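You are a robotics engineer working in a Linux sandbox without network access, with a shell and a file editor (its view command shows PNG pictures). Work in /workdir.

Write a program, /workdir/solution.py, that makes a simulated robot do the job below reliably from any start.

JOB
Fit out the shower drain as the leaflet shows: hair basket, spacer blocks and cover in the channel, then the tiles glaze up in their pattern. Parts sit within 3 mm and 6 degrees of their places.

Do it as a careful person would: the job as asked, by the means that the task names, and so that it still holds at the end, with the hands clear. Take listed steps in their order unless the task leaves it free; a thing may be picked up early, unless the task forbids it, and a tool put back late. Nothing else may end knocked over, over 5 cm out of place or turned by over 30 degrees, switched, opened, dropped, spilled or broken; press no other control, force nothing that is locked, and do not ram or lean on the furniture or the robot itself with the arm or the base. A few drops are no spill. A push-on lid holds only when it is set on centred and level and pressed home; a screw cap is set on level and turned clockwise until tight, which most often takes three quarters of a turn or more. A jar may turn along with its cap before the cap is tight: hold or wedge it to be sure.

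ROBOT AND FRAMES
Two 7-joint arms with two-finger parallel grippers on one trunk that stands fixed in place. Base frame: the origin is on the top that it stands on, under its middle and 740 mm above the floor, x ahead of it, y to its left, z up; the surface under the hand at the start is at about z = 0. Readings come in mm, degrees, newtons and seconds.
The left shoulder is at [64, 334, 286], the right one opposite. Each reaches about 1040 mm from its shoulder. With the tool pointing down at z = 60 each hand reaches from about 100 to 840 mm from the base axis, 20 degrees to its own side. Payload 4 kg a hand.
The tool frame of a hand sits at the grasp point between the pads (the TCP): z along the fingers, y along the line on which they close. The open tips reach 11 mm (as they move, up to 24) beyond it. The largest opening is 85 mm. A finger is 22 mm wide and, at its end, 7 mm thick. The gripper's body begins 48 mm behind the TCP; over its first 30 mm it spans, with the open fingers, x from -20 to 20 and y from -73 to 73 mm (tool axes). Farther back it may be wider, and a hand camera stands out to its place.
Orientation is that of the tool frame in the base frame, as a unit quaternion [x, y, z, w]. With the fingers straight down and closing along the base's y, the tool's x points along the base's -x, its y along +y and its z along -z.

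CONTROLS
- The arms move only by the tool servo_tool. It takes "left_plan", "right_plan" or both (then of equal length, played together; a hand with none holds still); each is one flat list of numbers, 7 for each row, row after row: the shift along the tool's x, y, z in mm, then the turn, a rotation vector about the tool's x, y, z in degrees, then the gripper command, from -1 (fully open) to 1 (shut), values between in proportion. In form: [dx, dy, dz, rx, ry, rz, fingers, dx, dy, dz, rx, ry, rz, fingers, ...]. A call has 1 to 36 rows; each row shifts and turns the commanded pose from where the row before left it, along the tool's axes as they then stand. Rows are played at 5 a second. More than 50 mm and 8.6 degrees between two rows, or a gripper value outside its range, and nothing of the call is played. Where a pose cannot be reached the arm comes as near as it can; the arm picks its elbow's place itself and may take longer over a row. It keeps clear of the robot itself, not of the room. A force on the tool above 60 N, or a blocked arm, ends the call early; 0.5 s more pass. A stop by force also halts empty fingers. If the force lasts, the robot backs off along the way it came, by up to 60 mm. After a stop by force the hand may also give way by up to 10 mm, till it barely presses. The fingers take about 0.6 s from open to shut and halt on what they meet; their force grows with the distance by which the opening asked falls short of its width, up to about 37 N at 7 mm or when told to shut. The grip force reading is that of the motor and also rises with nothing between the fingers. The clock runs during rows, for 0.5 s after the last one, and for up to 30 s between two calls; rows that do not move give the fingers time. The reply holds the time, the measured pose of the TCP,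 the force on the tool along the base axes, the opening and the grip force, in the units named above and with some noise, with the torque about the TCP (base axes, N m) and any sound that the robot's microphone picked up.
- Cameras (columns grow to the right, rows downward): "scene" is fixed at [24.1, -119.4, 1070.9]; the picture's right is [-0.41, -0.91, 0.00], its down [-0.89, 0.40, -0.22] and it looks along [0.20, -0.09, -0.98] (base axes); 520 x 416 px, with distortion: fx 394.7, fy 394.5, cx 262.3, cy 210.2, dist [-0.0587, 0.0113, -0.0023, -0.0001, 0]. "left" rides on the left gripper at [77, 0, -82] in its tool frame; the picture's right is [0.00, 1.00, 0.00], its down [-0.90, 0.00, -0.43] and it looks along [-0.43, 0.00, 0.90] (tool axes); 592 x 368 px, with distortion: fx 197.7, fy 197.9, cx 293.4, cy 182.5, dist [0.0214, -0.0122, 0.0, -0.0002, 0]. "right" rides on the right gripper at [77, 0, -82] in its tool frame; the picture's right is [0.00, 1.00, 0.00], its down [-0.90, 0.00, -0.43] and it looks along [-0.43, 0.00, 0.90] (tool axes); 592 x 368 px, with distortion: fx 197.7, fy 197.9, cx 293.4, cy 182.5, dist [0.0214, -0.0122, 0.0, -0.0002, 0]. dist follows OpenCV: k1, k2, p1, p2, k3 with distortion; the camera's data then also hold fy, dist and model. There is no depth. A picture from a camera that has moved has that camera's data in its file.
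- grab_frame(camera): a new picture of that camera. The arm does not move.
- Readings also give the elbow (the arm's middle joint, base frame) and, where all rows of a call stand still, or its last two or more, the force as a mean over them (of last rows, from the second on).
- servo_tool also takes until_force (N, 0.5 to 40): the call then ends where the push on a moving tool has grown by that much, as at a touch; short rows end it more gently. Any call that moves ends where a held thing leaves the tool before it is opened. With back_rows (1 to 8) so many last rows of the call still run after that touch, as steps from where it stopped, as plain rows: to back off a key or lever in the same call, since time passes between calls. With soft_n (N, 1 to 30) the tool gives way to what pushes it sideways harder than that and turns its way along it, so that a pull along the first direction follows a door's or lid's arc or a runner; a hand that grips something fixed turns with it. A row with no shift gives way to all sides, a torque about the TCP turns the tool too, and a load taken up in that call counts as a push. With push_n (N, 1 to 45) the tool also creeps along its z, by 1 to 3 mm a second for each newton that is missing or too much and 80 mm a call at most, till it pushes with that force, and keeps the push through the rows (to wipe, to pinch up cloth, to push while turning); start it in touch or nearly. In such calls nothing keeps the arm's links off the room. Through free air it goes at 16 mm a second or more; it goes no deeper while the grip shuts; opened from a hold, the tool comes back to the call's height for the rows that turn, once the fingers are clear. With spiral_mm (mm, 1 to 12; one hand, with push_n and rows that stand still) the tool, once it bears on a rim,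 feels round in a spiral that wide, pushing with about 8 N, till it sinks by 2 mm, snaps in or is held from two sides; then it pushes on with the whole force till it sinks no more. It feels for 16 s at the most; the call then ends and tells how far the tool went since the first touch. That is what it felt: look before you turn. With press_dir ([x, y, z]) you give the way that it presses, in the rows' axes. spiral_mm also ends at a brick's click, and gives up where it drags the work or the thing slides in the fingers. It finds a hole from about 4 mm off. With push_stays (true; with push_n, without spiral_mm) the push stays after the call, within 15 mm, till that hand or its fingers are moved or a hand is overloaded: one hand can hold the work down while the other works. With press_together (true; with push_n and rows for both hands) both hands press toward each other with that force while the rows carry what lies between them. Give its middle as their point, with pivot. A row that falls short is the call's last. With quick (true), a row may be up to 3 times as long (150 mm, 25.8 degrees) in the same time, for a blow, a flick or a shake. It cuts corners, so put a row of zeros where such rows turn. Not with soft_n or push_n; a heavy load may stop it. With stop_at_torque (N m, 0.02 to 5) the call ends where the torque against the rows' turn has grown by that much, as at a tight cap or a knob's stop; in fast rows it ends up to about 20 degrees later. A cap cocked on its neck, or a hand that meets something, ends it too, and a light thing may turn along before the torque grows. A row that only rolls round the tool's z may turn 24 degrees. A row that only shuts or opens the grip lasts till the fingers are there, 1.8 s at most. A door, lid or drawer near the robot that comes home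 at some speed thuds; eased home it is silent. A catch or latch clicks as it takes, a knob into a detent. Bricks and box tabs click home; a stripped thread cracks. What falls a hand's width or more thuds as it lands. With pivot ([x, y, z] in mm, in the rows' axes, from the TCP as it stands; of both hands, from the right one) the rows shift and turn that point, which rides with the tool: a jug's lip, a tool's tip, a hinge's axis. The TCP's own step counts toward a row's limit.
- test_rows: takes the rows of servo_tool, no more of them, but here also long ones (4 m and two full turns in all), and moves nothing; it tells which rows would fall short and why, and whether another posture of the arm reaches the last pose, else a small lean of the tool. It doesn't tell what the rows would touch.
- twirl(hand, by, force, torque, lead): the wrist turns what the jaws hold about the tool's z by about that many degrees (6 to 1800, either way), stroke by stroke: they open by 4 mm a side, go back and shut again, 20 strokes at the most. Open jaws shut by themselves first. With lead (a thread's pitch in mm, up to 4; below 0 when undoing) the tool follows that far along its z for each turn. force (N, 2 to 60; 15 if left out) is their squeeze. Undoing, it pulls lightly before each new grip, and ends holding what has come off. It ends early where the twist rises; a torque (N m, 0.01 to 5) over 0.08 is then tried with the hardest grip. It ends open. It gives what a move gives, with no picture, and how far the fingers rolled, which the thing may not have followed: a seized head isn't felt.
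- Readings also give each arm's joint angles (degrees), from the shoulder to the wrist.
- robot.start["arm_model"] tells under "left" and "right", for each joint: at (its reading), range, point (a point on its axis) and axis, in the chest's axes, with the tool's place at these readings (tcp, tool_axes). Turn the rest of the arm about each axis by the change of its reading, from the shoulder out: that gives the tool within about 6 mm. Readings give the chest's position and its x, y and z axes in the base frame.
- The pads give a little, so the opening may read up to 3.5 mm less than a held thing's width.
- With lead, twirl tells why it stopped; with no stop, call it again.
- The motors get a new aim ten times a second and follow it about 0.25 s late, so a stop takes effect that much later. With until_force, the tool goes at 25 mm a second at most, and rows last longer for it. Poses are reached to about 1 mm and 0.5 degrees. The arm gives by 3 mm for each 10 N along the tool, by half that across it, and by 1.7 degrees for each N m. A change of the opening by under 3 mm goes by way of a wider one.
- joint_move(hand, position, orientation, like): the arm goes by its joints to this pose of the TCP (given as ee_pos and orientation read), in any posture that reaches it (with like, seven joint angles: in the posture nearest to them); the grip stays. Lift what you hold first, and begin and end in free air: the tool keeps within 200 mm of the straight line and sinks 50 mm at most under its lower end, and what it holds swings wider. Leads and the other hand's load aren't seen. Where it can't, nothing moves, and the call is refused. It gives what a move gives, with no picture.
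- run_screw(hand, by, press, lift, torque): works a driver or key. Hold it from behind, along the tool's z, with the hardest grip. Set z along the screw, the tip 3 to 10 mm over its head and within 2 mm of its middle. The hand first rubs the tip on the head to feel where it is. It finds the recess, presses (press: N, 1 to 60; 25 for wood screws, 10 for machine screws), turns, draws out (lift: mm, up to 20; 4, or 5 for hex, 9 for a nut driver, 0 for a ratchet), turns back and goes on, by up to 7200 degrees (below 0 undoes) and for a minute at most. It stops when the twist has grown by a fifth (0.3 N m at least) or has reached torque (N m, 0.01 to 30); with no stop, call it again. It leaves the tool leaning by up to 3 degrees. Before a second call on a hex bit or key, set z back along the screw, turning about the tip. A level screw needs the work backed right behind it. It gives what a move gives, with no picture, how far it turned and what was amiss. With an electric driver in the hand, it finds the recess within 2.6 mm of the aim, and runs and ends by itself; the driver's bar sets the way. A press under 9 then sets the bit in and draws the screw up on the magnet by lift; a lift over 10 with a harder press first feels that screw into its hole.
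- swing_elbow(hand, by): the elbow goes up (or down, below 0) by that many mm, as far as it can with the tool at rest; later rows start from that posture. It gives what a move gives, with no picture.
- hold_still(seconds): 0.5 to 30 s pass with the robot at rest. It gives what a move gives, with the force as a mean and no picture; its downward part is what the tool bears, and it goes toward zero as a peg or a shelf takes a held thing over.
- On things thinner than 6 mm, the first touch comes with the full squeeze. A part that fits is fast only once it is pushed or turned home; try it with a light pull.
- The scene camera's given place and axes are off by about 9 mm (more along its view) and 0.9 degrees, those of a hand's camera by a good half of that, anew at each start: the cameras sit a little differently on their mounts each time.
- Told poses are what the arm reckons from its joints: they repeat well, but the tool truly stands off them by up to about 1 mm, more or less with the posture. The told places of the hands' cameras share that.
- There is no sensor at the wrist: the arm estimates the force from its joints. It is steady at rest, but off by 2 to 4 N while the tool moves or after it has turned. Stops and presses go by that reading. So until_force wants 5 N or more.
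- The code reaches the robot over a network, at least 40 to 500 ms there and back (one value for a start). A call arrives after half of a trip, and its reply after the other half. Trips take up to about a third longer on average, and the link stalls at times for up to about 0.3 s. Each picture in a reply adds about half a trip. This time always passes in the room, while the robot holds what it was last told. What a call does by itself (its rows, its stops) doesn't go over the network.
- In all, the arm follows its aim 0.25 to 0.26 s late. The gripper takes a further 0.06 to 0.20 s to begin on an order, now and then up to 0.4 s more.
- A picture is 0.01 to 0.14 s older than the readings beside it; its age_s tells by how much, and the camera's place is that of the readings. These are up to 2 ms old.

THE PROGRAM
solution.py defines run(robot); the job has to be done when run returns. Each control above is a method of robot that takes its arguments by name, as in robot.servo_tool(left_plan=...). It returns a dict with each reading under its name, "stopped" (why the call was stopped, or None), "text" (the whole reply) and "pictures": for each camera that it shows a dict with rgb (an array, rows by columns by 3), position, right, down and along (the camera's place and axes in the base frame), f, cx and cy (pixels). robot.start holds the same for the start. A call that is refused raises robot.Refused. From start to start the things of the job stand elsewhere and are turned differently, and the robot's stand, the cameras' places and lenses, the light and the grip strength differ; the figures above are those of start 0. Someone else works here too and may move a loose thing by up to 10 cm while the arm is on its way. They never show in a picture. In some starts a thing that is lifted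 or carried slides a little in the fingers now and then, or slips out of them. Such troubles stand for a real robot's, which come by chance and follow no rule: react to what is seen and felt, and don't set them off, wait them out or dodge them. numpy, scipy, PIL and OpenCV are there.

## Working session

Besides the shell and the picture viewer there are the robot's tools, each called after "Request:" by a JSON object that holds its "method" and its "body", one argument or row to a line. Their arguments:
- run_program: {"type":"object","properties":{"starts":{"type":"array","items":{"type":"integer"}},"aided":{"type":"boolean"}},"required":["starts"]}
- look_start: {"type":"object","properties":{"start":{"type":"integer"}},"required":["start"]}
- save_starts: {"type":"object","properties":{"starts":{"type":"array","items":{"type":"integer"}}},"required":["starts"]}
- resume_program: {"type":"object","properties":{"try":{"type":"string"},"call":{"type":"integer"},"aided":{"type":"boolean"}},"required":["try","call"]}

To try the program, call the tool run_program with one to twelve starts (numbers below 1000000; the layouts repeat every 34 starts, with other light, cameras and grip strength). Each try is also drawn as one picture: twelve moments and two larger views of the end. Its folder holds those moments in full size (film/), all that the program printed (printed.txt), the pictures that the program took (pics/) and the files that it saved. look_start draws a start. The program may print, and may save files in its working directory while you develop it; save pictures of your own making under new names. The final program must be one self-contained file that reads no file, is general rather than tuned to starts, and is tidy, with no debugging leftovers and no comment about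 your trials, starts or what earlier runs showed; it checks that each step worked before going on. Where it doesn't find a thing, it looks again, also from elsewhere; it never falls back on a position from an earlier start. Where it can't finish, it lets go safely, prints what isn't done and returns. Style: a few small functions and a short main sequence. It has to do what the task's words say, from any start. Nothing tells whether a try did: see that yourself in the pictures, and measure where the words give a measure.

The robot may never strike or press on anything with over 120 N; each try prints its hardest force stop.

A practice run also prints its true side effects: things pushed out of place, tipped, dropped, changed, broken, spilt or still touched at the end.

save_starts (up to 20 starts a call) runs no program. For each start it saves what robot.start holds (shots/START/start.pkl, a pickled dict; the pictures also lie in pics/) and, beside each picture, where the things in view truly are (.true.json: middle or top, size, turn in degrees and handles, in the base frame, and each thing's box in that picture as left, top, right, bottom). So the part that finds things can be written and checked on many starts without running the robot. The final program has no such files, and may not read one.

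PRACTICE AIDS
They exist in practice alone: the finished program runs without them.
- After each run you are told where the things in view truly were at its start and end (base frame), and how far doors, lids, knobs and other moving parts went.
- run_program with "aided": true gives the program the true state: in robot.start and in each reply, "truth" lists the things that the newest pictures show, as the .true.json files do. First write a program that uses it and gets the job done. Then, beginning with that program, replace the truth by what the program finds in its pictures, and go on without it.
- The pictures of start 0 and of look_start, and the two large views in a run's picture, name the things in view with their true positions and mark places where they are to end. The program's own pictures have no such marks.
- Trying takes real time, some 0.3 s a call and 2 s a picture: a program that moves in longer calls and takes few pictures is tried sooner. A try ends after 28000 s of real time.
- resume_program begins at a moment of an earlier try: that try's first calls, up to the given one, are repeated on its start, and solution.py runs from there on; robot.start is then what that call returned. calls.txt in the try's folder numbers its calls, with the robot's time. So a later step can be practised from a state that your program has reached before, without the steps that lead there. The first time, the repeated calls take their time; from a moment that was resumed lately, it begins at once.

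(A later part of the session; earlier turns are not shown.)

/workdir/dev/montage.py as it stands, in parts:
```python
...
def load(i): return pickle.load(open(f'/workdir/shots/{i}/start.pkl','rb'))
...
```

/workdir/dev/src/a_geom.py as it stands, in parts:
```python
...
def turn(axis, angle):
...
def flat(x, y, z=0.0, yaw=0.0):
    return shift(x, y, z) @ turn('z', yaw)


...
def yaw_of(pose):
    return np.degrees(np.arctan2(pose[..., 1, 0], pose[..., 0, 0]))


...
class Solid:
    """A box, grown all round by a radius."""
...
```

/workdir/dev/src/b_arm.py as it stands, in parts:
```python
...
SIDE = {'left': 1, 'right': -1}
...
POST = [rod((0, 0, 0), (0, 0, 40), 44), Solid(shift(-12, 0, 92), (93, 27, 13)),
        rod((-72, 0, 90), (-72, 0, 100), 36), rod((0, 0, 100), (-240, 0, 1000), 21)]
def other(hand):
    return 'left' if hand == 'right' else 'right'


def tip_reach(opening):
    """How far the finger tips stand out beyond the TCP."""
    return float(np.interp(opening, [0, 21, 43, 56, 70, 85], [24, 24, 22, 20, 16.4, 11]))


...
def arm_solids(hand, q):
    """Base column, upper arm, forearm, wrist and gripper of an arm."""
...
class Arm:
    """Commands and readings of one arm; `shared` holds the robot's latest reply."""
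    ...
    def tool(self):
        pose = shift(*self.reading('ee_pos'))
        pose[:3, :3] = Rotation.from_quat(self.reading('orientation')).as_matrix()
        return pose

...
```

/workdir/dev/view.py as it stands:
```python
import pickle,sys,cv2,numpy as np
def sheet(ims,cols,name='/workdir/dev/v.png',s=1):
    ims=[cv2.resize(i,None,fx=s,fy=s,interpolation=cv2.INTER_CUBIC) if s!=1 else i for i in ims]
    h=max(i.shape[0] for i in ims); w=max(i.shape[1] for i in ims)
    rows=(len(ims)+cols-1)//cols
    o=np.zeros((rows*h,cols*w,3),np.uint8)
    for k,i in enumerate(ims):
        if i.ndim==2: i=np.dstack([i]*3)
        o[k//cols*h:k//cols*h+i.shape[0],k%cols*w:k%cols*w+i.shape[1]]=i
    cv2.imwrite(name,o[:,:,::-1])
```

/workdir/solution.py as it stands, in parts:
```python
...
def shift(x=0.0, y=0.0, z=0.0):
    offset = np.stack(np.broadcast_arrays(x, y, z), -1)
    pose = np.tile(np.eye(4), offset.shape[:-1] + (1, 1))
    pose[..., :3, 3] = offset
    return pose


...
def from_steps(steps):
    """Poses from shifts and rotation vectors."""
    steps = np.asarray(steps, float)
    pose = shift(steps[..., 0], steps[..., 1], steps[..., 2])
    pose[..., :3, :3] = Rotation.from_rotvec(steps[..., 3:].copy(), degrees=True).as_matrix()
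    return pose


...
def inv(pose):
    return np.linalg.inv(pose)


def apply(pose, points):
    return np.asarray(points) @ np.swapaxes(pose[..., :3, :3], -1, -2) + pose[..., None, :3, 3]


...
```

Request:
{"method": "run_program", "body": {
  "starts": [3,10,31,14],
  "aided": true
}}

```text
start 3: the program ran to its end; ended at 79 s after 32 calls; force stops 0; side effects: none; picture: runs/007_start3/film.png
truly, at the start (base frame, mm): hair basket middle [325.0, 124.0, 23.0], turned 60.0 degrees; spacer block middle [107.0, -35.0, 7.0], turned -180.0 degrees; spacer block middle [341.0, 43.0, 7.0], turned 91.0 degrees; drain cover middle [338.0, -194.0, 4.0], turned -91.0 degrees; blue mosaic tile middle [254.0, 162.0, 6.0], turned -77.0 degrees; white mosaic tile middle [98.0, 100.0, 6.0], turned 78.0 degrees; green mosaic tile middle [479.0, 169.0, 6.0], turned 178.0 degrees; green mosaic tile middle [64.0, -174.0, 6.0], turned 12.0 degrees; white mosaic tile middle [157.0, 216.0, 6.0], turned 121.0 degrees; blue mosaic tile middle [266.0, 32.0, 6.0], turned -13.0 degrees; drain leaflet middle [494.0, -93.0, 133.0], turned -90.0 degrees; jet leaflet middle [494.0, 437.0, 133.0], turned -90.0 degrees; chrome trim ring middle [325.0, 347.0, 17.0], turned -90.0 degrees; retainer nut middle [310.0, 437.0, 11.0], turned -90.0 degrees; furred jet nozzle middle [240.0, 312.0, 18.0], turned -90.0 degrees; seat ring middle [310.0, 507.0, 5.0], turned -90.0 degrees
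truly, at the end (base frame, mm): hair basket middle [325.0, 124.0, 23.0], turned 60.0 degrees; spacer block middle [107.0, -35.0, 7.0], turned -180.0 degrees; spacer block middle [341.0, 43.0, 7.0], turned 91.0 degrees; drain cover middle [338.0, -194.0, 4.0], turned -91.0 degrees; blue mosaic tile middle [254.0, 162.0, 6.0], turned -77.0 degrees; white mosaic tile middle [98.0, 100.0, 6.0], turned 78.0 degrees; green mosaic tile middle [479.0, 169.0, 6.0], turned 178.0 degrees; green mosaic tile middle [64.0, -174.0, 6.0], turned 12.0 degrees; white mosaic tile middle [157.0, 216.0, 6.0], turned 121.0 degrees; blue mosaic tile middle [266.0, 32.0, 6.0], turned -13.0 degrees; jet leaflet middle [494.0, 437.0, 133.0], turned -90.0 degrees; tall trim bell middle [270.0, -705.0, 18.0], turned -90.0 degrees; chrome trim ring middle [325.0, 347.0, 17.0], turned -90.0 degrees; furred jet nozzle middle [240.0, 312.0, 18.0], turned -90.0 degrees; retainer nut middle [310.0, 437.0, 11.0], turned -90.0 degrees; base ring middle [270.0, -795.0, 4.0], turned -90.0 degrees
left [340. 300. 400.] 26.0 1 True 8.1 [ 9. -5.  3. 94.  0. 91. 84.]
right [ 360. -100.  330.] 32.0 1 True 9.6 [ 35.  10.  -2.  92.   0.  79. 142.]
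right [ 400. -430.  330.] 15.0 1 True 13.3 [-19.  13.   1.  88.  -4.  88. 160.]
right [ 230. -560.  330.] 39.0 1 True 16.2 [-45.  -3.   8. 105.   0.  78. 123.]
right [ 320. -300.  330.] 36.0 1 True 19.2 [ -9.  -6.  -3. 109. -10.  79.  98.]
right [ 170. -130.  330.] 33.0 1 True 26.8 [ 57. -11.  -3. 112.  -0.  79. -10.]
right [ 170. -520.  330.] 26.0 1 True 34.1 [-61. -20.  -0. 118.  -1.  72.   1.]
right [ 330. -250.  330.] 39.0 1 True 40.2 [ 13.  -3.  -3. 106.  -0.  78. -76.]
right [ 200. -620.  380.] 30.0 1 True 46.6 [-27.   0.  38.  93.  -0.  87. -25.]
left [380. 200. 330.] 27.0 1 True 50.8 [ 16.   5.  -6.  97.   0.  78. 148.]
left [330.  30. 330.] 46.0 1 True 56.9 [40.  8. -3. 94. -7. 71. 49.]
left [170. 130. 330.] 33.0 1 True 62.1 [ 56. -11.  -3. 112.  -1.  79. -30.]
left [300. 150. 330.] 36.0 1 True 67.7 [  46.    2.   -0.  101.    9.   81. -118.]
left [340. 300. 400.] 26.0 1 True 79.0 [ 8. -4.  2. 94.  0. 91. 84.]

start 10: the program ran to its end; ended at 86 s after 29 calls; force stops 0; side effects: none; picture: runs/007_start10/film.png
truly, at the start (base frame, mm): hair basket middle [240.0, 1.0, 23.0], turned 42.0 degrees; spacer block middle [57.0, -428.0, 7.0], turned -99.0 degrees; spacer block middle [156.0, -12.0, 7.0], turned 17.0 degrees; drain cover middle [321.0, -452.0, 4.0], turned 75.0 degrees; blue mosaic tile middle [437.0, -28.0, 6.0], turned 104.0 degrees; white mosaic tile middle [22.0, -123.0, 6.0], turned -175.0 degrees; green mosaic tile middle [341.0, -235.0, 6.0], turned 123.0 degrees; green mosaic tile middle [98.0, -160.0, 6.0], turned 125.0 degrees; white mosaic tile middle [189.0, -142.0, 6.0], turned 64.0 degrees; blue mosaic tile middle [337.0, -6.0, 6.0], turned 53.0 degrees; drain leaflet middle [494.0, -293.0, 133.0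], turned -90.0 degrees; jet leaflet middle [494.0, 237.0, 133.0], turned -90.0 degrees; chrome trim ring middle [325.0, 147.0, 17.0], turned -90.0 degrees
truly, at the end (base frame, mm): hair basket middle [240.0, 1.0, 23.0], turned 42.0 degrees; spacer block middle [57.0, -428.0, 7.0], turned -99.0 degrees; spacer block middle [156.0, -12.0, 7.0], turned 17.0 degrees; drain cover middle [321.0, -452.0, 4.0], turned 75.0 degrees; blue mosaic tile middle [437.0, -28.0, 6.0], turned 104.0 degrees; white mosaic tile middle [22.0, -123.0, 6.0], turned -175.0 degrees; green mosaic tile middle [341.0, -235.0, 6.0], turned 123.0 degrees; green mosaic tile middle [98.0, -160.0, 6.0], turned 125.0 degrees; white mosaic tile middle [189.0, -142.0, 6.0], turned 64.0 degrees; blue mosaic tile middle [337.0, -6.0, 6.0], turned 53.0 degrees; jet leaflet middle [494.0, 237.0, 133.0], turned -90.0 degrees; retainer nut middle [310.0, 237.0, 11.0], turned -90.0 degrees; seat ring middle [310.0, 307.0, 5.0], turned -90.0 degrees; chrome trim ring middle [325.0, 147.0, 17.0], turned -90.0 degrees; red scrap tray middle [190.0, 389.0, 13.0], turned -90.0 degrees; furred jet nozzle middle [240.0, 112.0, 18.0], turned -90.0 degrees
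left [340. 300. 400.] 26.0 1 True 3.5 [12. -5.  6. 94.  0. 91. 84.]
right [ 360. -100.  330.] 32.0 1 True 18.7 [ 35.  10.  -3.  92.   0.  79. 142.]
right [ 400. -430.  330.] 15.0 1 True 22.2 [-20.  13.   0.  88.  -4.  88. 160.]
right [ 230. -560.  330.] 39.0 1 True 25.1 [-45.  -3.   9. 105.   0.  78. 123.]
right [ 320. -300.  330.] 36.0 1 True 27.9 [ -8.  -6.  -2. 109. -10.  78.  98.]
right [ 170. -130.  330.] 33.0 1 True 35.2 [ 58. -11.  -3. 112.  -1.  79. -10.]
right [ 170. -520.  330.] 26.0 1 True 42.3 [-61. -20.  -1. 119.  -0.  72.   1.]
right [ 330. -250.  330.] 39.0 1 True 48.0 [ 11.  -3.  -5. 106.  -0.  78. -76.]
right [ 200. -620.  380.] 30.0 1 True 54.2 [-28.   0.  37.  93.   0.  87. -25.]
left [380. 200. 330.] 27.0 1 True 58.3 [ 20.   5.  -2.  97.   0.  78. 148.]
left [330.  30. 330.] 46.0 1 True 64.3 [40.  8. -2. 94. -7. 71. 50.]
left [170. 130. 330.] 33.0 1 True 69.3 [ 56. -11.  -4. 112.  -1.  79. -30.]
left [300. 150. 330.] 36.0 1 True 74.7 [  45.    2.   -1.  102.    9.   81. -118.]
left [340. 300. 400.] 26.0 1 True 85.8 [ 8. -4.  2. 94.  0. 91. 84.]

start 31: the program ran to its end; ended at 80 s after 33 calls; force stops 0; side effects: none; picture: runs/007_start31/film.png
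truly, at the start (base frame, mm): hair basket middle [95.0, -47.0, 23.0], turned 1.0 degrees; spacer block middle [325.0, -112.0, 7.0], turned -55.0 degrees; spacer block middle [155.0, 35.0, 7.0], turned -140.0 degrees; drain cover middle [443.0, -365.0, 4.0], turned -85.0 degrees; blue mosaic tile middle [288.0, 43.0, 6.0], turned -16.0 degrees; white mosaic tile middle [243.0, -37.0, 6.0], turned 96.0 degrees; green mosaic tile middle [431.0, -112.0, 6.0], turned -88.0 degrees; green mosaic tile middle [238.0, -140.0, 6.0], turned -125.0 degrees; white mosaic tile middle [360.0, -42.0, 6.0], turned 17.0 degrees; blue mosaic tile middle [582.0, -48.0, 6.0], turned -90.0 degrees; chrome trim ring middle [425.0, 147.0, 17.0], turned -90.0 degrees; jet leaflet middle [594.0, 237.0, 133.0], turned -90.0 degrees; furred jet nozzle middle [340.0, 112.0, 18.0], turned -90.0 degrees; drain leaflet middle [596.0, -316.0, 133.0], turned -91.0 degrees; retainer nut middle [410.0, 237.0, 11.0], turned -90.0 degrees; white jet nozzle middle [260.0, 112.0, 18.0], turned -90.0 degrees
truly, at the end (base frame, mm): hair basket middle [95.0, -47.0, 23.0], turned 1.0 degrees; spacer block middle [325.0, -112.0, 7.0], turned -55.0 degrees; spacer block middle [155.0, 35.0, 7.0], turned -140.0 degrees; drain cover middle [443.0, -365.0, 4.0], turned -85.0 degrees; blue mosaic tile middle [288.0, 43.0, 6.0], turned -16.0 degrees; white mosaic tile middle [243.0, -37.0, 6.0], turned 96.0 degrees; green mosaic tile middle [431.0, -112.0, 6.0], turned -88.0 degrees; green mosaic tile middle [238.0, -140.0, 6.0], turned -125.0 degrees; white mosaic tile middle [360.0, -42.0, 6.0], turned 17.0 degrees; blue mosaic tile middle [582.0, -48.0, 6.0], turned -90.0 degrees; retainer nut middle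 [410.0, 237.0, 11.0], turned -90.0 degrees; seat ring middle [410.0, 307.0, 5.0], turned -90.0 degrees; red scrap tray middle [290.0, 389.0, 13.0], turned -90.0 degrees; jet leaflet middle [594.0, 237.0, 133.0], turned -90.0 degrees; chrome trim ring middle [425.0, 147.0, 17.0], turned -90.0 degrees; furred jet nozzle middle [340.0, 112.0, 18.0], turned -90.0 degrees
left [340. 300. 400.] 26.0 1 True 5.5 [ 2. -4. -4. 94. -0. 91. 85.]
right [ 360. -100.  330.] 32.0 1 True 11.5 [ 36.  10.  -2.  92.   0.  79. 142.]
right [ 400. -430.  330.] 15.0 1 True 15.1 [-19.  13.   1.  88.  -4.  88. 160.]
right [ 230. -560.  330.] 39.0 1 True 18.0 [-53.  -3.   1. 105.  -0.  78. 124.]
right [ 320. -300.  330.] 36.0 1 True 21.1 [-10.  -6.  -4. 109. -11.  78.  98.]
right [ 170. -130.  330.] 33.0 1 True 28.5 [ 58. -11.  -2. 112.  -0.  79. -10.]
right [ 170. -520.  330.] 26.0 1 True 35.8 [-61. -20.  -0. 119.  -0.  72.   1.]
right [ 330. -250.  330.] 39.0 1 True 41.6 [ 14.  -4.  -2. 106.   0.  78. -76.]
right [ 200. -620.  380.] 30.0 1 True 48.0 [-25.   0.  40.  93.   0.  87. -25.]
left [380. 200. 330.] 27.0 1 True 52.0 [ 19.   6.  -4.  96.   0.  78. 148.]
left [330.  30. 330.] 46.0 1 True 58.1 [40.  8. -2. 94. -7. 71. 50.]
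left [170. 130. 330.] 33.0 1 True 63.1 [ 59. -11.  -2. 112.  -0.  79. -30.]
left [300. 150. 330.] 36.0 1 True 68.6 [  44.    2.   -2.  101.    9.   82. -118.]
left [340. 300. 400.] 26.0 1 True 79.8 [ 8. -5.  2. 94.  0. 91. 84.]

start 14: the program ran to its end; ended at 80 s after 34 calls; force stops 0; side effects: none; picture: runs/007_start14/film.png
truly, at the start (base frame, mm): hair basket middle [-3.0, -161.0, 23.0], turned 144.0 degrees; spacer block middle [243.0, 20.0, 7.0], turned 19.0 degrees; spacer block middle [354.0, -103.0, 7.0], turned -2.0 degrees; drain cover middle [290.0, -260.0, 4.0], turned -90.0 degrees; blue mosaic tile middle [355.0, 124.0, 6.0], turned 141.0 degrees; white mosaic tile middle [29.0, 128.0, 6.0], turned 148.0 degrees; green mosaic tile middle [339.0, -10.0, 6.0], turned 22.0 degrees; green mosaic tile middle [165.0, 44.0, 6.0], turned 39.0 degrees; white mosaic tile middle [226.0, 200.0, 6.0], turned -9.0 degrees; blue mosaic tile middle [260.0, 99.0, 6.0], turned -37.0 degrees; drain leaflet middle [496.0, -139.0, 133.0], turned -90.0 degrees; jet leaflet middle [494.0, 387.0, 133.0], turned -90.0 degrees; chrome trim ring middle [325.0, 297.0, 17.0], turned -90.0 degrees; furred jet nozzle middle [240.0, 262.0, 18.0], turned -90.0 degrees; retainer nut middle [310.0, 387.0, 11.0], turned -90.0 degrees
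truly, at the end (base frame, mm): hair basket middle [-3.0, -161.0, 23.0], turned 144.0 degrees; spacer block middle [243.0, 20.0, 7.0], turned 19.0 degrees; spacer block middle [354.0, -103.0, 7.0], turned -2.0 degrees; drain cover middle [290.0, -260.0, 4.0], turned -90.0 degrees; blue mosaic tile middle [355.0, 124.0, 6.0], turned 141.0 degrees; white mosaic tile middle [29.0, 128.0, 6.0], turned 148.0 degrees; green mosaic tile middle [339.0, -10.0, 6.0], turned 22.0 degrees; green mosaic tile middle [165.0, 44.0, 6.0], turned 39.0 degrees; white mosaic tile middle [226.0, 200.0, 6.0], turned -9.0 degrees; blue mosaic tile middle [260.0, 99.0, 6.0], turned -37.0 degrees; jet leaflet middle [494.0, 387.0, 133.0], turned -90.0 degrees; chrome trim ring middle [325.0, 297.0, 17.0], turned -90.0 degrees; tall trim bell middle [270.0, -755.0, 18.0], turned -90.0 degrees; retainer nut middle [310.0, 387.0, 11.0], turned -90.0 degrees; furred jet nozzle middle [240.0, 262.0, 18.0], turned -90.0 degrees; seat ring middle [310.0, 457.0, 5.0], turned -90.0 degrees
left [340. 300. 400.] 26.0 1 True 6.0 [ 6. -4.  0. 94.  0. 91. 84.]
right [ 360. -100.  330.] 32.0 3 True 13.8 [ 35.  10.  -3.  92.   1.  79. 142.]
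right [ 400. -430.  330.] 15.0 1 True 17.2 [-19.  13.   1.  88.  -4.  88. 161.]
right [ 230. -560.  330.] 39.0 1 True 19.9 [-51.  -3.   3. 105.  -0.  78. 124.]
right [ 320. -300.  330.] 36.0 1 True 22.9 [ -6.  -6.  -1. 109. -10.  79.  98.]
right [ 170. -130.  330.] 33.0 1 True 30.0 [ 58. -11.  -2. 112.  -1.  79. -10.]
right [ 170. -520.  330.] 26.0 1 True 37.0 [-61. -20.  -0. 118.  -0.  72.   1.]
right [ 330. -250.  330.] 39.0 1 True 42.5 [ 13.  -3.  -3. 106.  -0.  78. -76.]
right [ 200. -620.  380.] 30.0 1 True 48.7 [-27.   0.  38.  93.  -0.  87. -25.]
left [380. 200. 330.] 27.0 1 True 52.7 [ 21.   5.  -1.  97.   0.  78. 148.]
left [330.  30. 330.] 46.0 1 True 58.6 [38.  8. -5. 94. -7. 71. 50.]
left [170. 130. 330.] 33.0 1 True 63.5 [ 57. -11.  -3. 112.  -0.  79. -30.]
left [300. 150. 330.] 36.0 1 True 68.8 [  43.    2.   -3.  101.    9.   81. -117.]
left [340. 300. 400.] 26.0 1 True 79.8 [ 6. -4. -0. 94.  0. 91. 84.]
```

```bash
cd /workdir; ls runs
```

```text
003_start3
004_start3
005_start3
006_start3
007_start10
007_start14
007_start3
007_start31
```

```bash
cd /workdir; stat -c '%y %n' runs/007*/log.pkl runs/007*/solution.py; cat > dev/src/d_view.py <<'E'
# ---------------------------------------------------------------- pictures

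ZOOM = 2


class View:
    """An undistorted, enlarged picture of a hand camera."""

    def __init__(self, arm, picture):
        self.arm, self.tool = arm, arm.tool
        self.told = shift(*picture['position'])
        axes = np.array([picture['right'], picture['down'], picture['along']], float).T
        self.told[:3, :3] = Rotation.from_matrix(axes).as_matrix()
        lens = np.array([[picture['f'], 0, picture['cx']],
                         [0, picture.get('fy', picture['f']), picture['cy']], [0, 0, 1]])
        self.lens = np.diag([ZOOM, ZOOM, 1]) @ lens
        rgb = np.ascontiguousarray(picture['rgb'], np.uint8)
        self.size = (ZOOM * rgb.shape[1], ZOOM * rgb.shape[0])
        maps = cv2.initUndistortRectifyMap(lens, np.array(picture.get('dist', [0.0] * 5), float),
                                           None, self.lens, self.size, cv2.CV_32FC1)
        self.rgb = cv2.remap(rgb, *maps, cv2.INTER_CUBIC)
        self.open = cv2.remap(np.ones(rgb.shape[:2], np.uint8), *maps, cv2.INTER_NEAREST)
        self.open = cv2.erode(self.open, np.ones((7, 7)), borderValue=0)
        self.features = None

    @property
    def camera(self):
        return self.told @ from_steps(self.arm.mount)

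    def pixels(self, points, camera=None):
        local = apply(inv(self.camera if camera is None else camera), points) @ self.lens.T
        return local[..., :2] / np.maximum(local[..., 2:], 1.0)

    def sample(self, pixels, image=None):
        image = self.rgb if image is None else image
        grid = np.float32(pixels).reshape(-1, pixels.shape[-2], 2)
        values = cv2.remap(image, grid, None, cv2.INTER_LINEAR)
        return values.reshape(pixels.shape[:-1] + image.shape[2:])

    def from_above(self, frame, size, image=None):
        """The picture laid onto a plane; `frame` takes (column, row) to the base frame."""
        warp = self.lens @ (inv(self.camera) @ frame)[:3, [0, 1, 3]]
        laid = cv2.warpPerspective(self.rgb if image is None else image, warp, size,
                                   flags=cv2.INTER_LINEAR | cv2.WARP_INVERSE_MAP)
        column, row = np.meshgrid(np.arange(size[0]), np.arange(size[1]), sparse=True)
        laid[warp[2, 0] * column + warp[2, 1] * row + warp[2, 2] < 1] = 0
        return laid

    def shadow(self, solids):
        """Mask of the pixels that look at any of the solids."""
        mask = np.zeros_like(self.open)
        corners = np.reshape(np.meshgrid(*[np.linspace(-1, 1, 9)] * 3), (3, -1)).T
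        for solid in solids:
            round_ = corners / np.maximum(np.linalg.norm(corners, axis=1, keepdims=True), 1e-6)
            points = apply(solid.pose, corners * solid.half + round_ * solid.radius)
            points = points[apply(inv(self.camera), points)[:, 2] > 8]
            if len(points):
                cv2.fillConvexPoly(mask, cv2.convexHull(np.int32(self.pixels(points))), 1)
        return mask > 0


E
cat > dev/load.py <<'E'
import pickle,sys,glob,json,time
sys.path.insert(0,'/workdir/dev')
from view import sheet
exec(''.join(open(f).read() for f in sorted(glob.glob('/workdir/dev/src/*.py'))))
def truth_of(i):
    th={}
    for c in ('scene','left','right'):
        for t in json.load(open(f'/workdir/shots/{i%34}/pics/000_{c}.true.json'))['things']: th[(t['name'],tuple(t['centre']))]=t
    return list(th.values())
E
cat > dev/t1.py <<'E'
exec(open('/workdir/dev/load.py').read())
log=pickle.load(open('/workdir/runs/007_start10/log.pkl','rb'))
sheet([l[1]['rgb'][::-1,::-1] for l in log],4,s=0.75)
E
python3 dev/t1.py
```

```text
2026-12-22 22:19:18.475725742 +0000 runs/007_start10/log.pkl
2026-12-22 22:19:11.171725475 +0000 runs/007_start14/log.pkl
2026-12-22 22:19:07.319725334 +0000 runs/007_start3/log.pkl
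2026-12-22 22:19:08.243725368 +0000 runs/007_start31/log.pkl
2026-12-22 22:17:06.641767288 +0000 runs/007_start10/solution.py
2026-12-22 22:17:06.529793535 +0000 runs/007_start14/solution.py
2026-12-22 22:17:07.830340507 +0000 runs/007_start3/solution.py
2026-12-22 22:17:02.420311190 +0000 runs/007_start31/solution.py
```

View /workdir/dev/v.png

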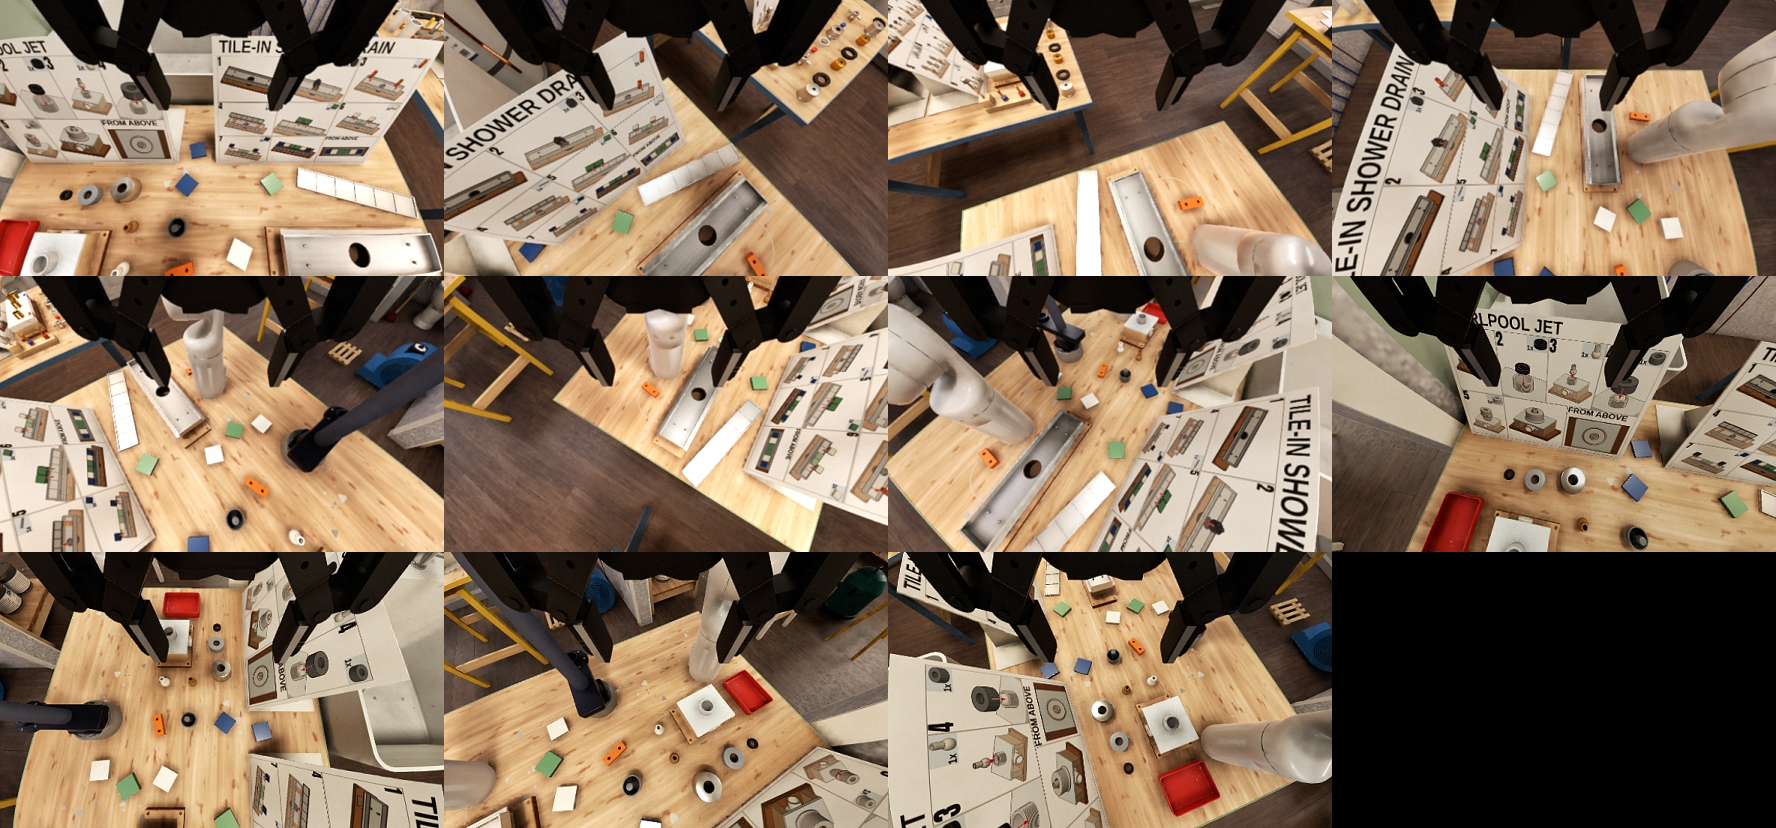

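```bash
cd /workdir; python3 - <<'E'
s=open('dev/src/d_view.py').read()
s=s.replace('''    def __init__(self, arm, picture):
        self.arm, self.tool = arm, arm.tool
''','''    def __init__(self, arm, picture, robot_parts):
        self.arm, self.tool = arm, arm.tool
        self.blockers = robot_parts + finger_solids(self.tool, arm.opening)
''')
s=s.replace('''        self.open = cv2.remap(np.ones(rgb.shape[:2], np.uint8), *maps, cv2.INTER_NEAREST)
        self.open = cv2.erode(self.open, np.ones((7, 7)), borderValue=0)
        self.features = None
''','''        framed = cv2.remap(np.ones(rgb.shape[:2], np.uint8), *maps, cv2.INTER_NEAREST)
        self.framed = cv2.erode(framed, np.ones((9, 9)), borderValue=0)
        self.uncover([])
''')
i=s.index('    def shadow')
s=s[:i]+'''    def uncover(self, solids):
        """Mark as open the pixels that look past the robot and past these solids."""
        self.open, to_camera = self.framed.copy(), inv(self.camera)
        for solid in self.blockers + solids:
            points = apply(solid.pose, LATTICE * solid.half + SPOKES * solid.radius)
            points = points[apply(to_camera, points)[:, 2] > 8]
            if len(points):
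                cv2.fillConvexPoly(self.open, cv2.convexHull(np.int32(self.pixels(points))), 0)


def finger_solids(tool, opening):
    gap, tip = opening / 2, tip_reach(opening)
    pads = [Solid(tool @ shift(0, side * (gap + 5), tip - 20), (11, 5, 20), 1.5) for side in (1, -1)]
    return pads + [Solid(tool @ shift(z=tip - 96), (17, 200, 60))]


def ground(area, z, cell):
    """Frame and size of a grid that covers the area (x0, x1, y0, y1) at a height."""
    x0, x1, y0, y1 = area
    frame = shift(x0, y0, z) @ np.diag([cell, cell, 1, 1])
    return frame, (int((x1 - x0) / cell), int((y1 - y0) / cell))


def tint(rgb):
    """Red over green and green over blue, as logarithms."""
    return -np.diff(np.log(np.float32(rgb) + 10), axis=-1)


def bare_table(view, frame, size):
    """Where the view shows the table's own colour, and where it shows the plane at all."""
    laid, seen = view.from_above(frame, size), view.from_above(frame, size, view.open) > 0
    warm, light = tint(cv2.blur(laid, (3, 3))), laid.mean(-1)
    likely = seen & (warm.min(-1) > 0.08) & (light > 90)
    if not likely.any():
        return likely, seen
    usual = np.median(warm[likely], 0)
    share = warm / usual
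    return (seen & (share.min(-1) > 0.5) & (share.max(-1) < 2.4)
            & (light > 0.4 * np.median(light[likely]))), seen


# ---------------------------------------------------------------- camera calibration

REACH = (-150, 750, -800, 500)


def table_features(view):
    """Pixels and descriptions of marks in the table top."""
    x, y = view.tool[:2, 3]
    frame, size = ground((x - 350, x + 350, y - 350, y + 350), 0, 1.0)
    mask = cv2.erode(np.uint8(bare_table(view, frame, size)[0]), np.ones((11, 11)))
    grey = cv2.cvtColor(view.from_above(frame, size), cv2.COLOR_RGB2GRAY)
    keys, looks = cv2.SIFT_create(contrastThreshold=0.008).detectAndCompute(grey, mask)
    spots = apply(frame, np.reshape([(*key.pt, 0) for key in keys], (-1, 3)))
    return view, spots, view.pixels(spots), looks


def calibrate(arm, views):
    """Find how the camera sits on its mount, so that the table's marks agree in all views."""
    features = [f for f in map(table_features, views) if len(f[1]) > 5]
    pairs = []
    for k, (a, spots_a, pixels_a, looks_a) in enumerate(features):
        for b, spots_b, pixels_b, looks_b in features[:k]:
            matches = cv2.BFMatcher(crossCheck=True).match(looks_a, looks_b)
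            i, j, unlike = np.array([(m.queryIdx, m.trainIdx, m.distance) for m in matches], int).T
            keep = (unlike < 250) & (np.linalg.norm(spots_a[i] - spots_b[j], axis=1) < 45)
            pairs.append((a, pixels_a[i[keep]], b, pixels_b[j[keep]]))

    def on_table(view, pixels, mount):
        camera = view.told @ from_steps(mount)
        rays = np.c_[pixels, np.ones(len(pixels))] @ inv(view.lens).T @ camera[:3, :3].T
        return camera[:2, 3] - rays[:, :2] * camera[2, 3] / rays[:, 2:]

    def misses(mount):
        return np.concatenate([(on_table(a, p, mount) - on_table(b, q, mount)).ravel()
                               for a, p, b, q in pairs] + [mount / (20, 20, 40, 2, 2, 2)])

    for scale in (5.0, 0.7):
        solved = least_squares(misses, arm.mount, loss='cauchy', f_scale=scale)
        arm.mount = solved.x
    return int((np.abs(solved.fun) < 1.5).sum() / 2)


'''
s=s.replace('''ZOOM = 2

''','''ZOOM = 2
LATTICE = np.reshape(np.meshgrid(*[np.linspace(-1, 1, 9)] * 3), (3, -1)).T
SPOKES = LATTICE / np.maximum(np.linalg.norm(LATTICE, axis=1, keepdims=True), 1e-6)

''')
open('dev/src/d_view.py','w').write(s)
E
cat > dev/src/e_model.py <<'E'
# ---------------------------------------------------------------- shapes of the things
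# A shape is a list of edge points: place, direction, the way its face looks, and a group.

UP = (0, 0, 1)


def line(a, b, facing=UP, group=0, step=3.0):
    a, b = np.array(a, float), np.array(b, float)
    length = np.linalg.norm(b - a)
    count = int(np.clip(length / step, 4, 36))
    return [(*a + t * (b - a), *(b - a) / length, *facing, group)
            for t in (np.arange(count) + 0.5) / count]


def rectangle(half_x, half_y, z, walls=0):
    """Four edges, of a top face or (walls 1, -1) at the foot of outer or inner walls."""
    corners = [(half_x, -half_y, z), (half_x, half_y, z), (-half_x, half_y, z), (-half_x, -half_y, z)]
    outward = np.array([(1, 0, 0), (0, 1, 0), (-1, 0, 0), (0, -1, 0)])
    return [point for k in range(4) for point in line(
        corners[k], corners[(k + 1) % 4], walls * outward[k] if walls else UP, k)]


def circle(radius, z, x=0.0, walls=0, group=None, count=32):
    return [(x + radius * c, radius * s, z, -s, c, 0, *((c, s, 0) if walls else UP),
             4 * k // count if group is None else group)
            for k in range(count) for c, s in [(np.cos(2 * np.pi * k / count),
                                                np.sin(2 * np.pi * k / count))]]


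@dataclass
class Kind:
    """A kind of thing. Its frame stands in the middle of its foot, with y across the grip."""
    name: str
    half: tuple
    edges: list
    level: float
    symmetry: float = 180

    def __post_init__(self):
        self.edges = np.array(self.edges, float)

    @property
    def height(self):
        return 2 * self.half[2]

    def solid(self, pose):
        return Solid(pose @ shift(z=self.half[2]), self.half)


FLOOR_Z, RIM_Z, PIN_X, CELL_PITCH, CELL_FLOOR = 46.0, 62.0, 111.3, 49.0, 3.0
TILE = Kind('tile', (22.5, 22.5, 5.5),
            rectangle(22.5, 22.5, 11) + rectangle(22.5, 22.5, 0, walls=1), 11, 90)
SPACER = Kind('spacer block', (29, 11, 7),
              rectangle(29, 11, 14) + rectangle(29, 11, 0, walls=1)
              + circle(3.7, 14, 16, group=4, count=12) + circle(3.7, 14, -16, group=4, count=12), 14)
BASKET = Kind('hair basket', (20.5, 20.5, 23),
              circle(20.5, 26) + circle(18.5, 26) + circle(20.5, 0, walls=1)
              + circle(7, 46, group=4, count=20), 26, 0)
COVER = Kind('cover', (149, 26.5, 4),
             rectangle(149, 26.5, 8) + rectangle(146.5, 24, 8) + rectangle(149, 26.5, 0, walls=1)
             + [point for k in range(-2, 3) for side in (-0.8, 0.8) for point in line(
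                 (k * CELL_PITCH + side, -22, 5), (k * CELL_PITCH + side, 22, 5), group=4, step=6)], 8)
CHANNEL = Kind('channel', (157, 45, 31),
               rectangle(156, 36, RIM_Z) + rectangle(153, 33, RIM_Z)
               + rectangle(153, 33, FLOOR_Z, walls=-1) + circle(22.3, FLOOR_Z, group=4, count=48)
               + line((-157, 45, FLOOR_Z), (157, 45, FLOOR_Z), (0, 1, 0.4), 1)
               + line((-157, -45, FLOOR_Z), (157, -45, FLOOR_Z), (0, -1, 0.4), 3), RIM_Z)


# ---------------------------------------------------------------- finding and measuring

def visible(kind, pose, view):
    """The edge points that a view shows, and the directions across them in its picture."""
    points = apply(pose, kind.edges[:, :3])
    along, facing = kind.edges[:, 3:6] @ pose[:3, :3].T, kind.edges[:, 6:9] @ pose[:3, :3].T
    sight = view.camera[:3, 3] - points
    pixels = view.pixels(points)
    keep = (((facing * sight).sum(1) > 0.08 * np.linalg.norm(sight, axis=1))
            & (view.sample(pixels, view.open) > 0))
    across = (view.pixels(points + along) - pixels)[keep, ::-1] * (1, -1)
    return kind.edges[keep], across / (np.linalg.norm(across, axis=1, keepdims=True) + 1e-9)


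def step_across(view, pixels, across):
    a, b = view.sample(pixels + across), view.sample(pixels - across)
    return np.sqrt(((np.float32(a) - b) ** 2).sum(-1))


def fit(kind, pose, views, spread, rounds=9):
    """The pose near this one at which the shape's edges lie best on the pictures' edges."""
    seen = [(view, *visible(kind, pose, view)) for view in views]
    seen = [entry for entry in seen if len(entry[1]) > 8]
    free = np.flatnonzero(spread)
    mean, scatter = np.zeros(len(free)), np.diag(np.square(spread)[free])
    random = np.random.default_rng(0)
    steps = np.zeros((80 * len(free), 6))
    for _ in range(rounds if seen else 0):
        steps[:, free] = random.multivariate_normal(mean, scatter, len(steps))
        score = 0
        for view, edges, across in seen:
            pixels = view.pixels(apply(pose @ from_steps(steps), edges[:, :3]))
            width = np.maximum(0.5 * (pixels * across).sum(-1).std(0), 0.6 * ZOOM)[:, None]
            score += np.sqrt(step_across(view, pixels, across * width) + 6).sum(-1)
        best = steps[np.argsort(-score)[:len(steps) // 8]][:, free]
        mean, scatter = best.mean(0), 0.15 * scatter + 1.2 * np.cov(best.T).reshape(scatter.shape)
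    steps[0, free] = mean
    return pose @ from_steps(steps[0])


def support(kind, pose, views):
    """Share of each group of the shape's edges that the pictures bear out; nan where unseen."""
    hits, counts = np.zeros(5), np.zeros(5)
    for view in views:
        edges, across = visible(kind, pose, view)
        if len(edges):
            pixels = view.pixels(apply(pose, edges[:, :3]))
            over = step_across(view, pixels, ZOOM * across)
            lengthwise = step_across(view, pixels, ZOOM * across[:, ::-1] * (1, -1))
            group = edges[:, 9].astype(int)
            hits += np.bincount(group, over > 14 + 2 * lengthwise, 5)
            counts += np.bincount(group, minlength=5)
    return np.where(counts > 3, hits / np.maximum(counts, 1), np.nan)


def edge_field(views, frame, size):
    """Mean direction of the edges that the views show on a plane, as cos and sin of twice it."""
    total, count = np.zeros((2, size[1], size[0]), np.float32), 0.3
    for view in views:
        laid = np.float32(view.from_above(frame, size))
        dx, dy = cv2.Sobel(laid, -1, 1, 0) / 4, cv2.Sobel(laid, -1, 0, 1) / 4
        xx, xy, yy = (dx * dx).sum(-1), (dx * dy).sum(-1), (dy * dy).sum(-1)
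        seen = cv2.erode(view.from_above(frame, size, view.open), np.ones((3, 3)))
        total += seen * np.array([xx - yy, 2 * xy]) / (xx + yy + 35 ** 2)
        count = count + seen
    return total / count


def scan(kind, views, area, z=0.0, most=12, cell=2.0):
    """The likeliest poses, standing at a height, for a shape's top outline."""
    frame, size = ground(area, z + kind.level, cell)
    field_ = edge_field(views, frame, size)
    outline = kind.edges[kind.edges[:, 2] == kind.level]
    radius = int(np.hypot(*kind.half[:2]) / cell) + 2
    yaws = np.arange(0, max(kind.symmetry, 1), 120 / radius)
    weights = 1 / np.bincount(outline[:, 9].astype(int))[outline[:, 9].astype(int)] ** 0.5
    scores = []
    for yaw in yaws:
        column, row, _ = np.int32(np.round(apply(turn('z', yaw), outline[:, :3]) / cell)).T + radius
        normal = np.arctan2(outline[:, 4], outline[:, 3]) + np.radians(yaw + 90)
        kernels = np.zeros((2, 2 * radius + 1, 2 * radius + 1), np.float32)
        for kernel, wave in zip(kernels, (np.cos(2 * normal), np.sin(2 * normal))):
            np.add.at(kernel, (row, column), wave * weights / weights.sum())
        scores.append(sum(cv2.filter2D(f, -1, k, borderType=cv2.BORDER_CONSTANT)
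                          for f, k in zip(field_, kernels)))
    best, which = np.max(scores, 0), np.argmax(scores, 0)
    rows, columns = np.nonzero((best == cv2.dilate(best, np.ones((13, 13)))) & (best > 0.15))
    order = np.argsort(-best[rows, columns])[:most]
    return [flat(area[0] + cell * c, area[2] + cell * r, z, yaws[which[r, c]])
            for r, c in zip(rows[order], columns[order])]


E
cat >> dev/load.py <<'E'
def load_survey(path):
    log=pickle.load(open(path,'rb')); shared=dict(log[0][2]); arms={h:Arm(None,h,shared) for h in SIDE}; V=[]
    for h,pic,sh,tr in log:
        shared.update(sh)
        V.append(View(arms[h],pic,POST+arm_solids(h,arms[h].joints)[:2]+arm_solids(other(h),arms[other(h)].joints)))
    return arms,V
def draw(view,items,crop=None,mask=True):
    im=view.rgb.copy()
    if mask: im[view.open==0]=im[view.open==0]//2+np.uint8([60,0,60])
    for kind,pose in items:
        e,_=visible(kind,pose,view)
        if len(e):
            for p in view.pixels(apply(pose,e[:,:3])): cv2.circle(im,(int(p[0]*16),int(p[1]*16)),10,(255,0,0) if kind is not SPACER else (0,0,255),-1,cv2.LINE_AA,4)
    return im[::-1,::-1]
E
cat > dev/t2.py <<'E'
exec(open('/workdir/dev/load.py').read())
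np.set_printoptions(precision=2,suppress=True,linewidth=200)
for st in map(int,sys.argv[1:]):
    arms,V=load_survey(f'/workdir/runs/007_start{st}/log.pkl'); t=time.time()
    for h in SIDE: print(h,calibrate(arms[h],[v for v in V if v.arm.hand==h]),arms[h].mount,time.time()-t)
    for v in V: v.uncover([])
    tr=truth_of(st); items=[]
    for kind,n in ((CHANNEL,3),(COVER,3),(TILE,9),(SPACER,4),(BASKET,5)):
        t=time.time(); c=scan(kind,V,REACH,most=n); t1=time.time()-t
        for p in c:
            p=fit(kind,p,V,(2,2,0,0,0,60/kind.half[0]*bool(kind.symmetry))); s=support(kind,p,V)
            near=min(tr,key=lambda t:np.linalg.norm(np.array(t['centre'][:2])-p[:2,3]))
            e=p[:2,3]-near['centre'][:2]
            print(kind.name,p[:2,3],'%.1f'%yaw_of(p),s,*((near['name'],e) if np.linalg.norm(e)<30 else ()))
            if np.nanmin(s)>.4: items.append((kind,p))
        print('   t',t1,time.time()-t)
sheet([draw(V[k],items) for k in (0,4,6,9)],2,s=0.75)
E
python3 dev/t2.py 3
```

```text
left 415 [-2.79  0.96  5.26 -0.64  0.36 -0.19] 0.936002254486084
right 610 [  2.27   0.98 -12.17  -0.15  -0.39   0.16] 2.5747885704040527
channel [ 194.95 -183.4 ] 90.1 [0.71 0.62 0.79 0.68 0.89]
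channel [ 194.97 -194.4 ] 90.1 [0.03 0.64 0.34 0.63 0.07]
channel [193.01 330.58] 88.9 [0.62 0.08 0.06 0.31 0.05]
   t 3.4284677505493164 4.320486068725586
cover [ 338.16 -193.94] 89.4 [0.94 0.75 0.82 0.78 0.29] drain cover [0.16 0.06]
cover [339.18 -94.45] 89.4 [0.78 0.59 0.29 0.62 0.42]
cover [ 337.49 -258.13] 89.6 [0.   0.59 0.76 0.65 0.  ]
   t 3.0051331520080566 4.063396215438843
tile [97.89 99.57] 77.6 [0.87 0.91 0.81 0.62  nan] white mosaic tile [-0.11 -0.43]
tile [156.03 215.13] 29.7 [0.88 0.91 0.9  0.7   nan] white mosaic tile [-0.97 -0.87]
tile [253.13 161.17] 13.4 [0.93 0.96 0.92 0.8   nan] blue mosaic tile [-0.87 -0.83]
tile [266.26  31.36] 77.2 [0.85 0.88 0.91 0.91  nan] blue mosaic tile [ 0.26 -0.64]
tile [  63.68 -173.62] 11.8 [0.9  0.59 0.76 0.87  nan] green mosaic tile [-0.32  0.38]
tile [335.23 -67.7 ] 0.1 [0.   0.9  0.9  0.17  nan]
tile [478.73 167.87] -1.2 [0.45 0.64 0.7  0.31  nan] green mosaic tile [-0.27 -1.13]
tile [ 333.54 -319.21] -2.4 [0.38 0.27 0.96 0.82  nan]
tile [322.99 127.41] 44.7 [0.25 0.33 0.41 0.36  nan] hair basket [-2.01  3.41]
   t 0.5561301708221436 1.2369279861450195
spacer block [106.71 -35.63] 90.6 [0.74 0.85 0.8  0.88 0.98] spacer block [-0.29 -0.63]
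spacer block [340.5   42.41] 1.0 [0.57 0.9  0.67 0.84 0.99] spacer block [-0.5  -0.59]
spacer block [158.58 371.78] 179.4 [0.43 0.95 0.   0.56 0.1 ]
spacer block [202.3  371.69] -180.0 [0.   0.91 0.86 0.36 0.09]
   t 0.886939525604248 1.1901025772094727
hair basket [323.78 123.44] 0.0 [0.87 0.82 0.82 0.94 0.93] hair basket [-1.22 -0.56]
hair basket [ 273.11 -709.43] 0.0 [0.65 0.35 0.33 0.98 0.15]
hair basket [ 268.44 -768.09] 0.0 [0.33 0.48 0.22 0.75 0.2 ]
hair basket [ 190.74 -191.26] 0.0 [0.24 0.23 0.35 0.43 0.05]
hair basket [329.47 342.25] 0.0 [0.08 0.47 0.12 0.47 0.16] chrome trim ring [ 4.47 -4.75]
   t 0.23381328582763672 0.4628119468688965
```

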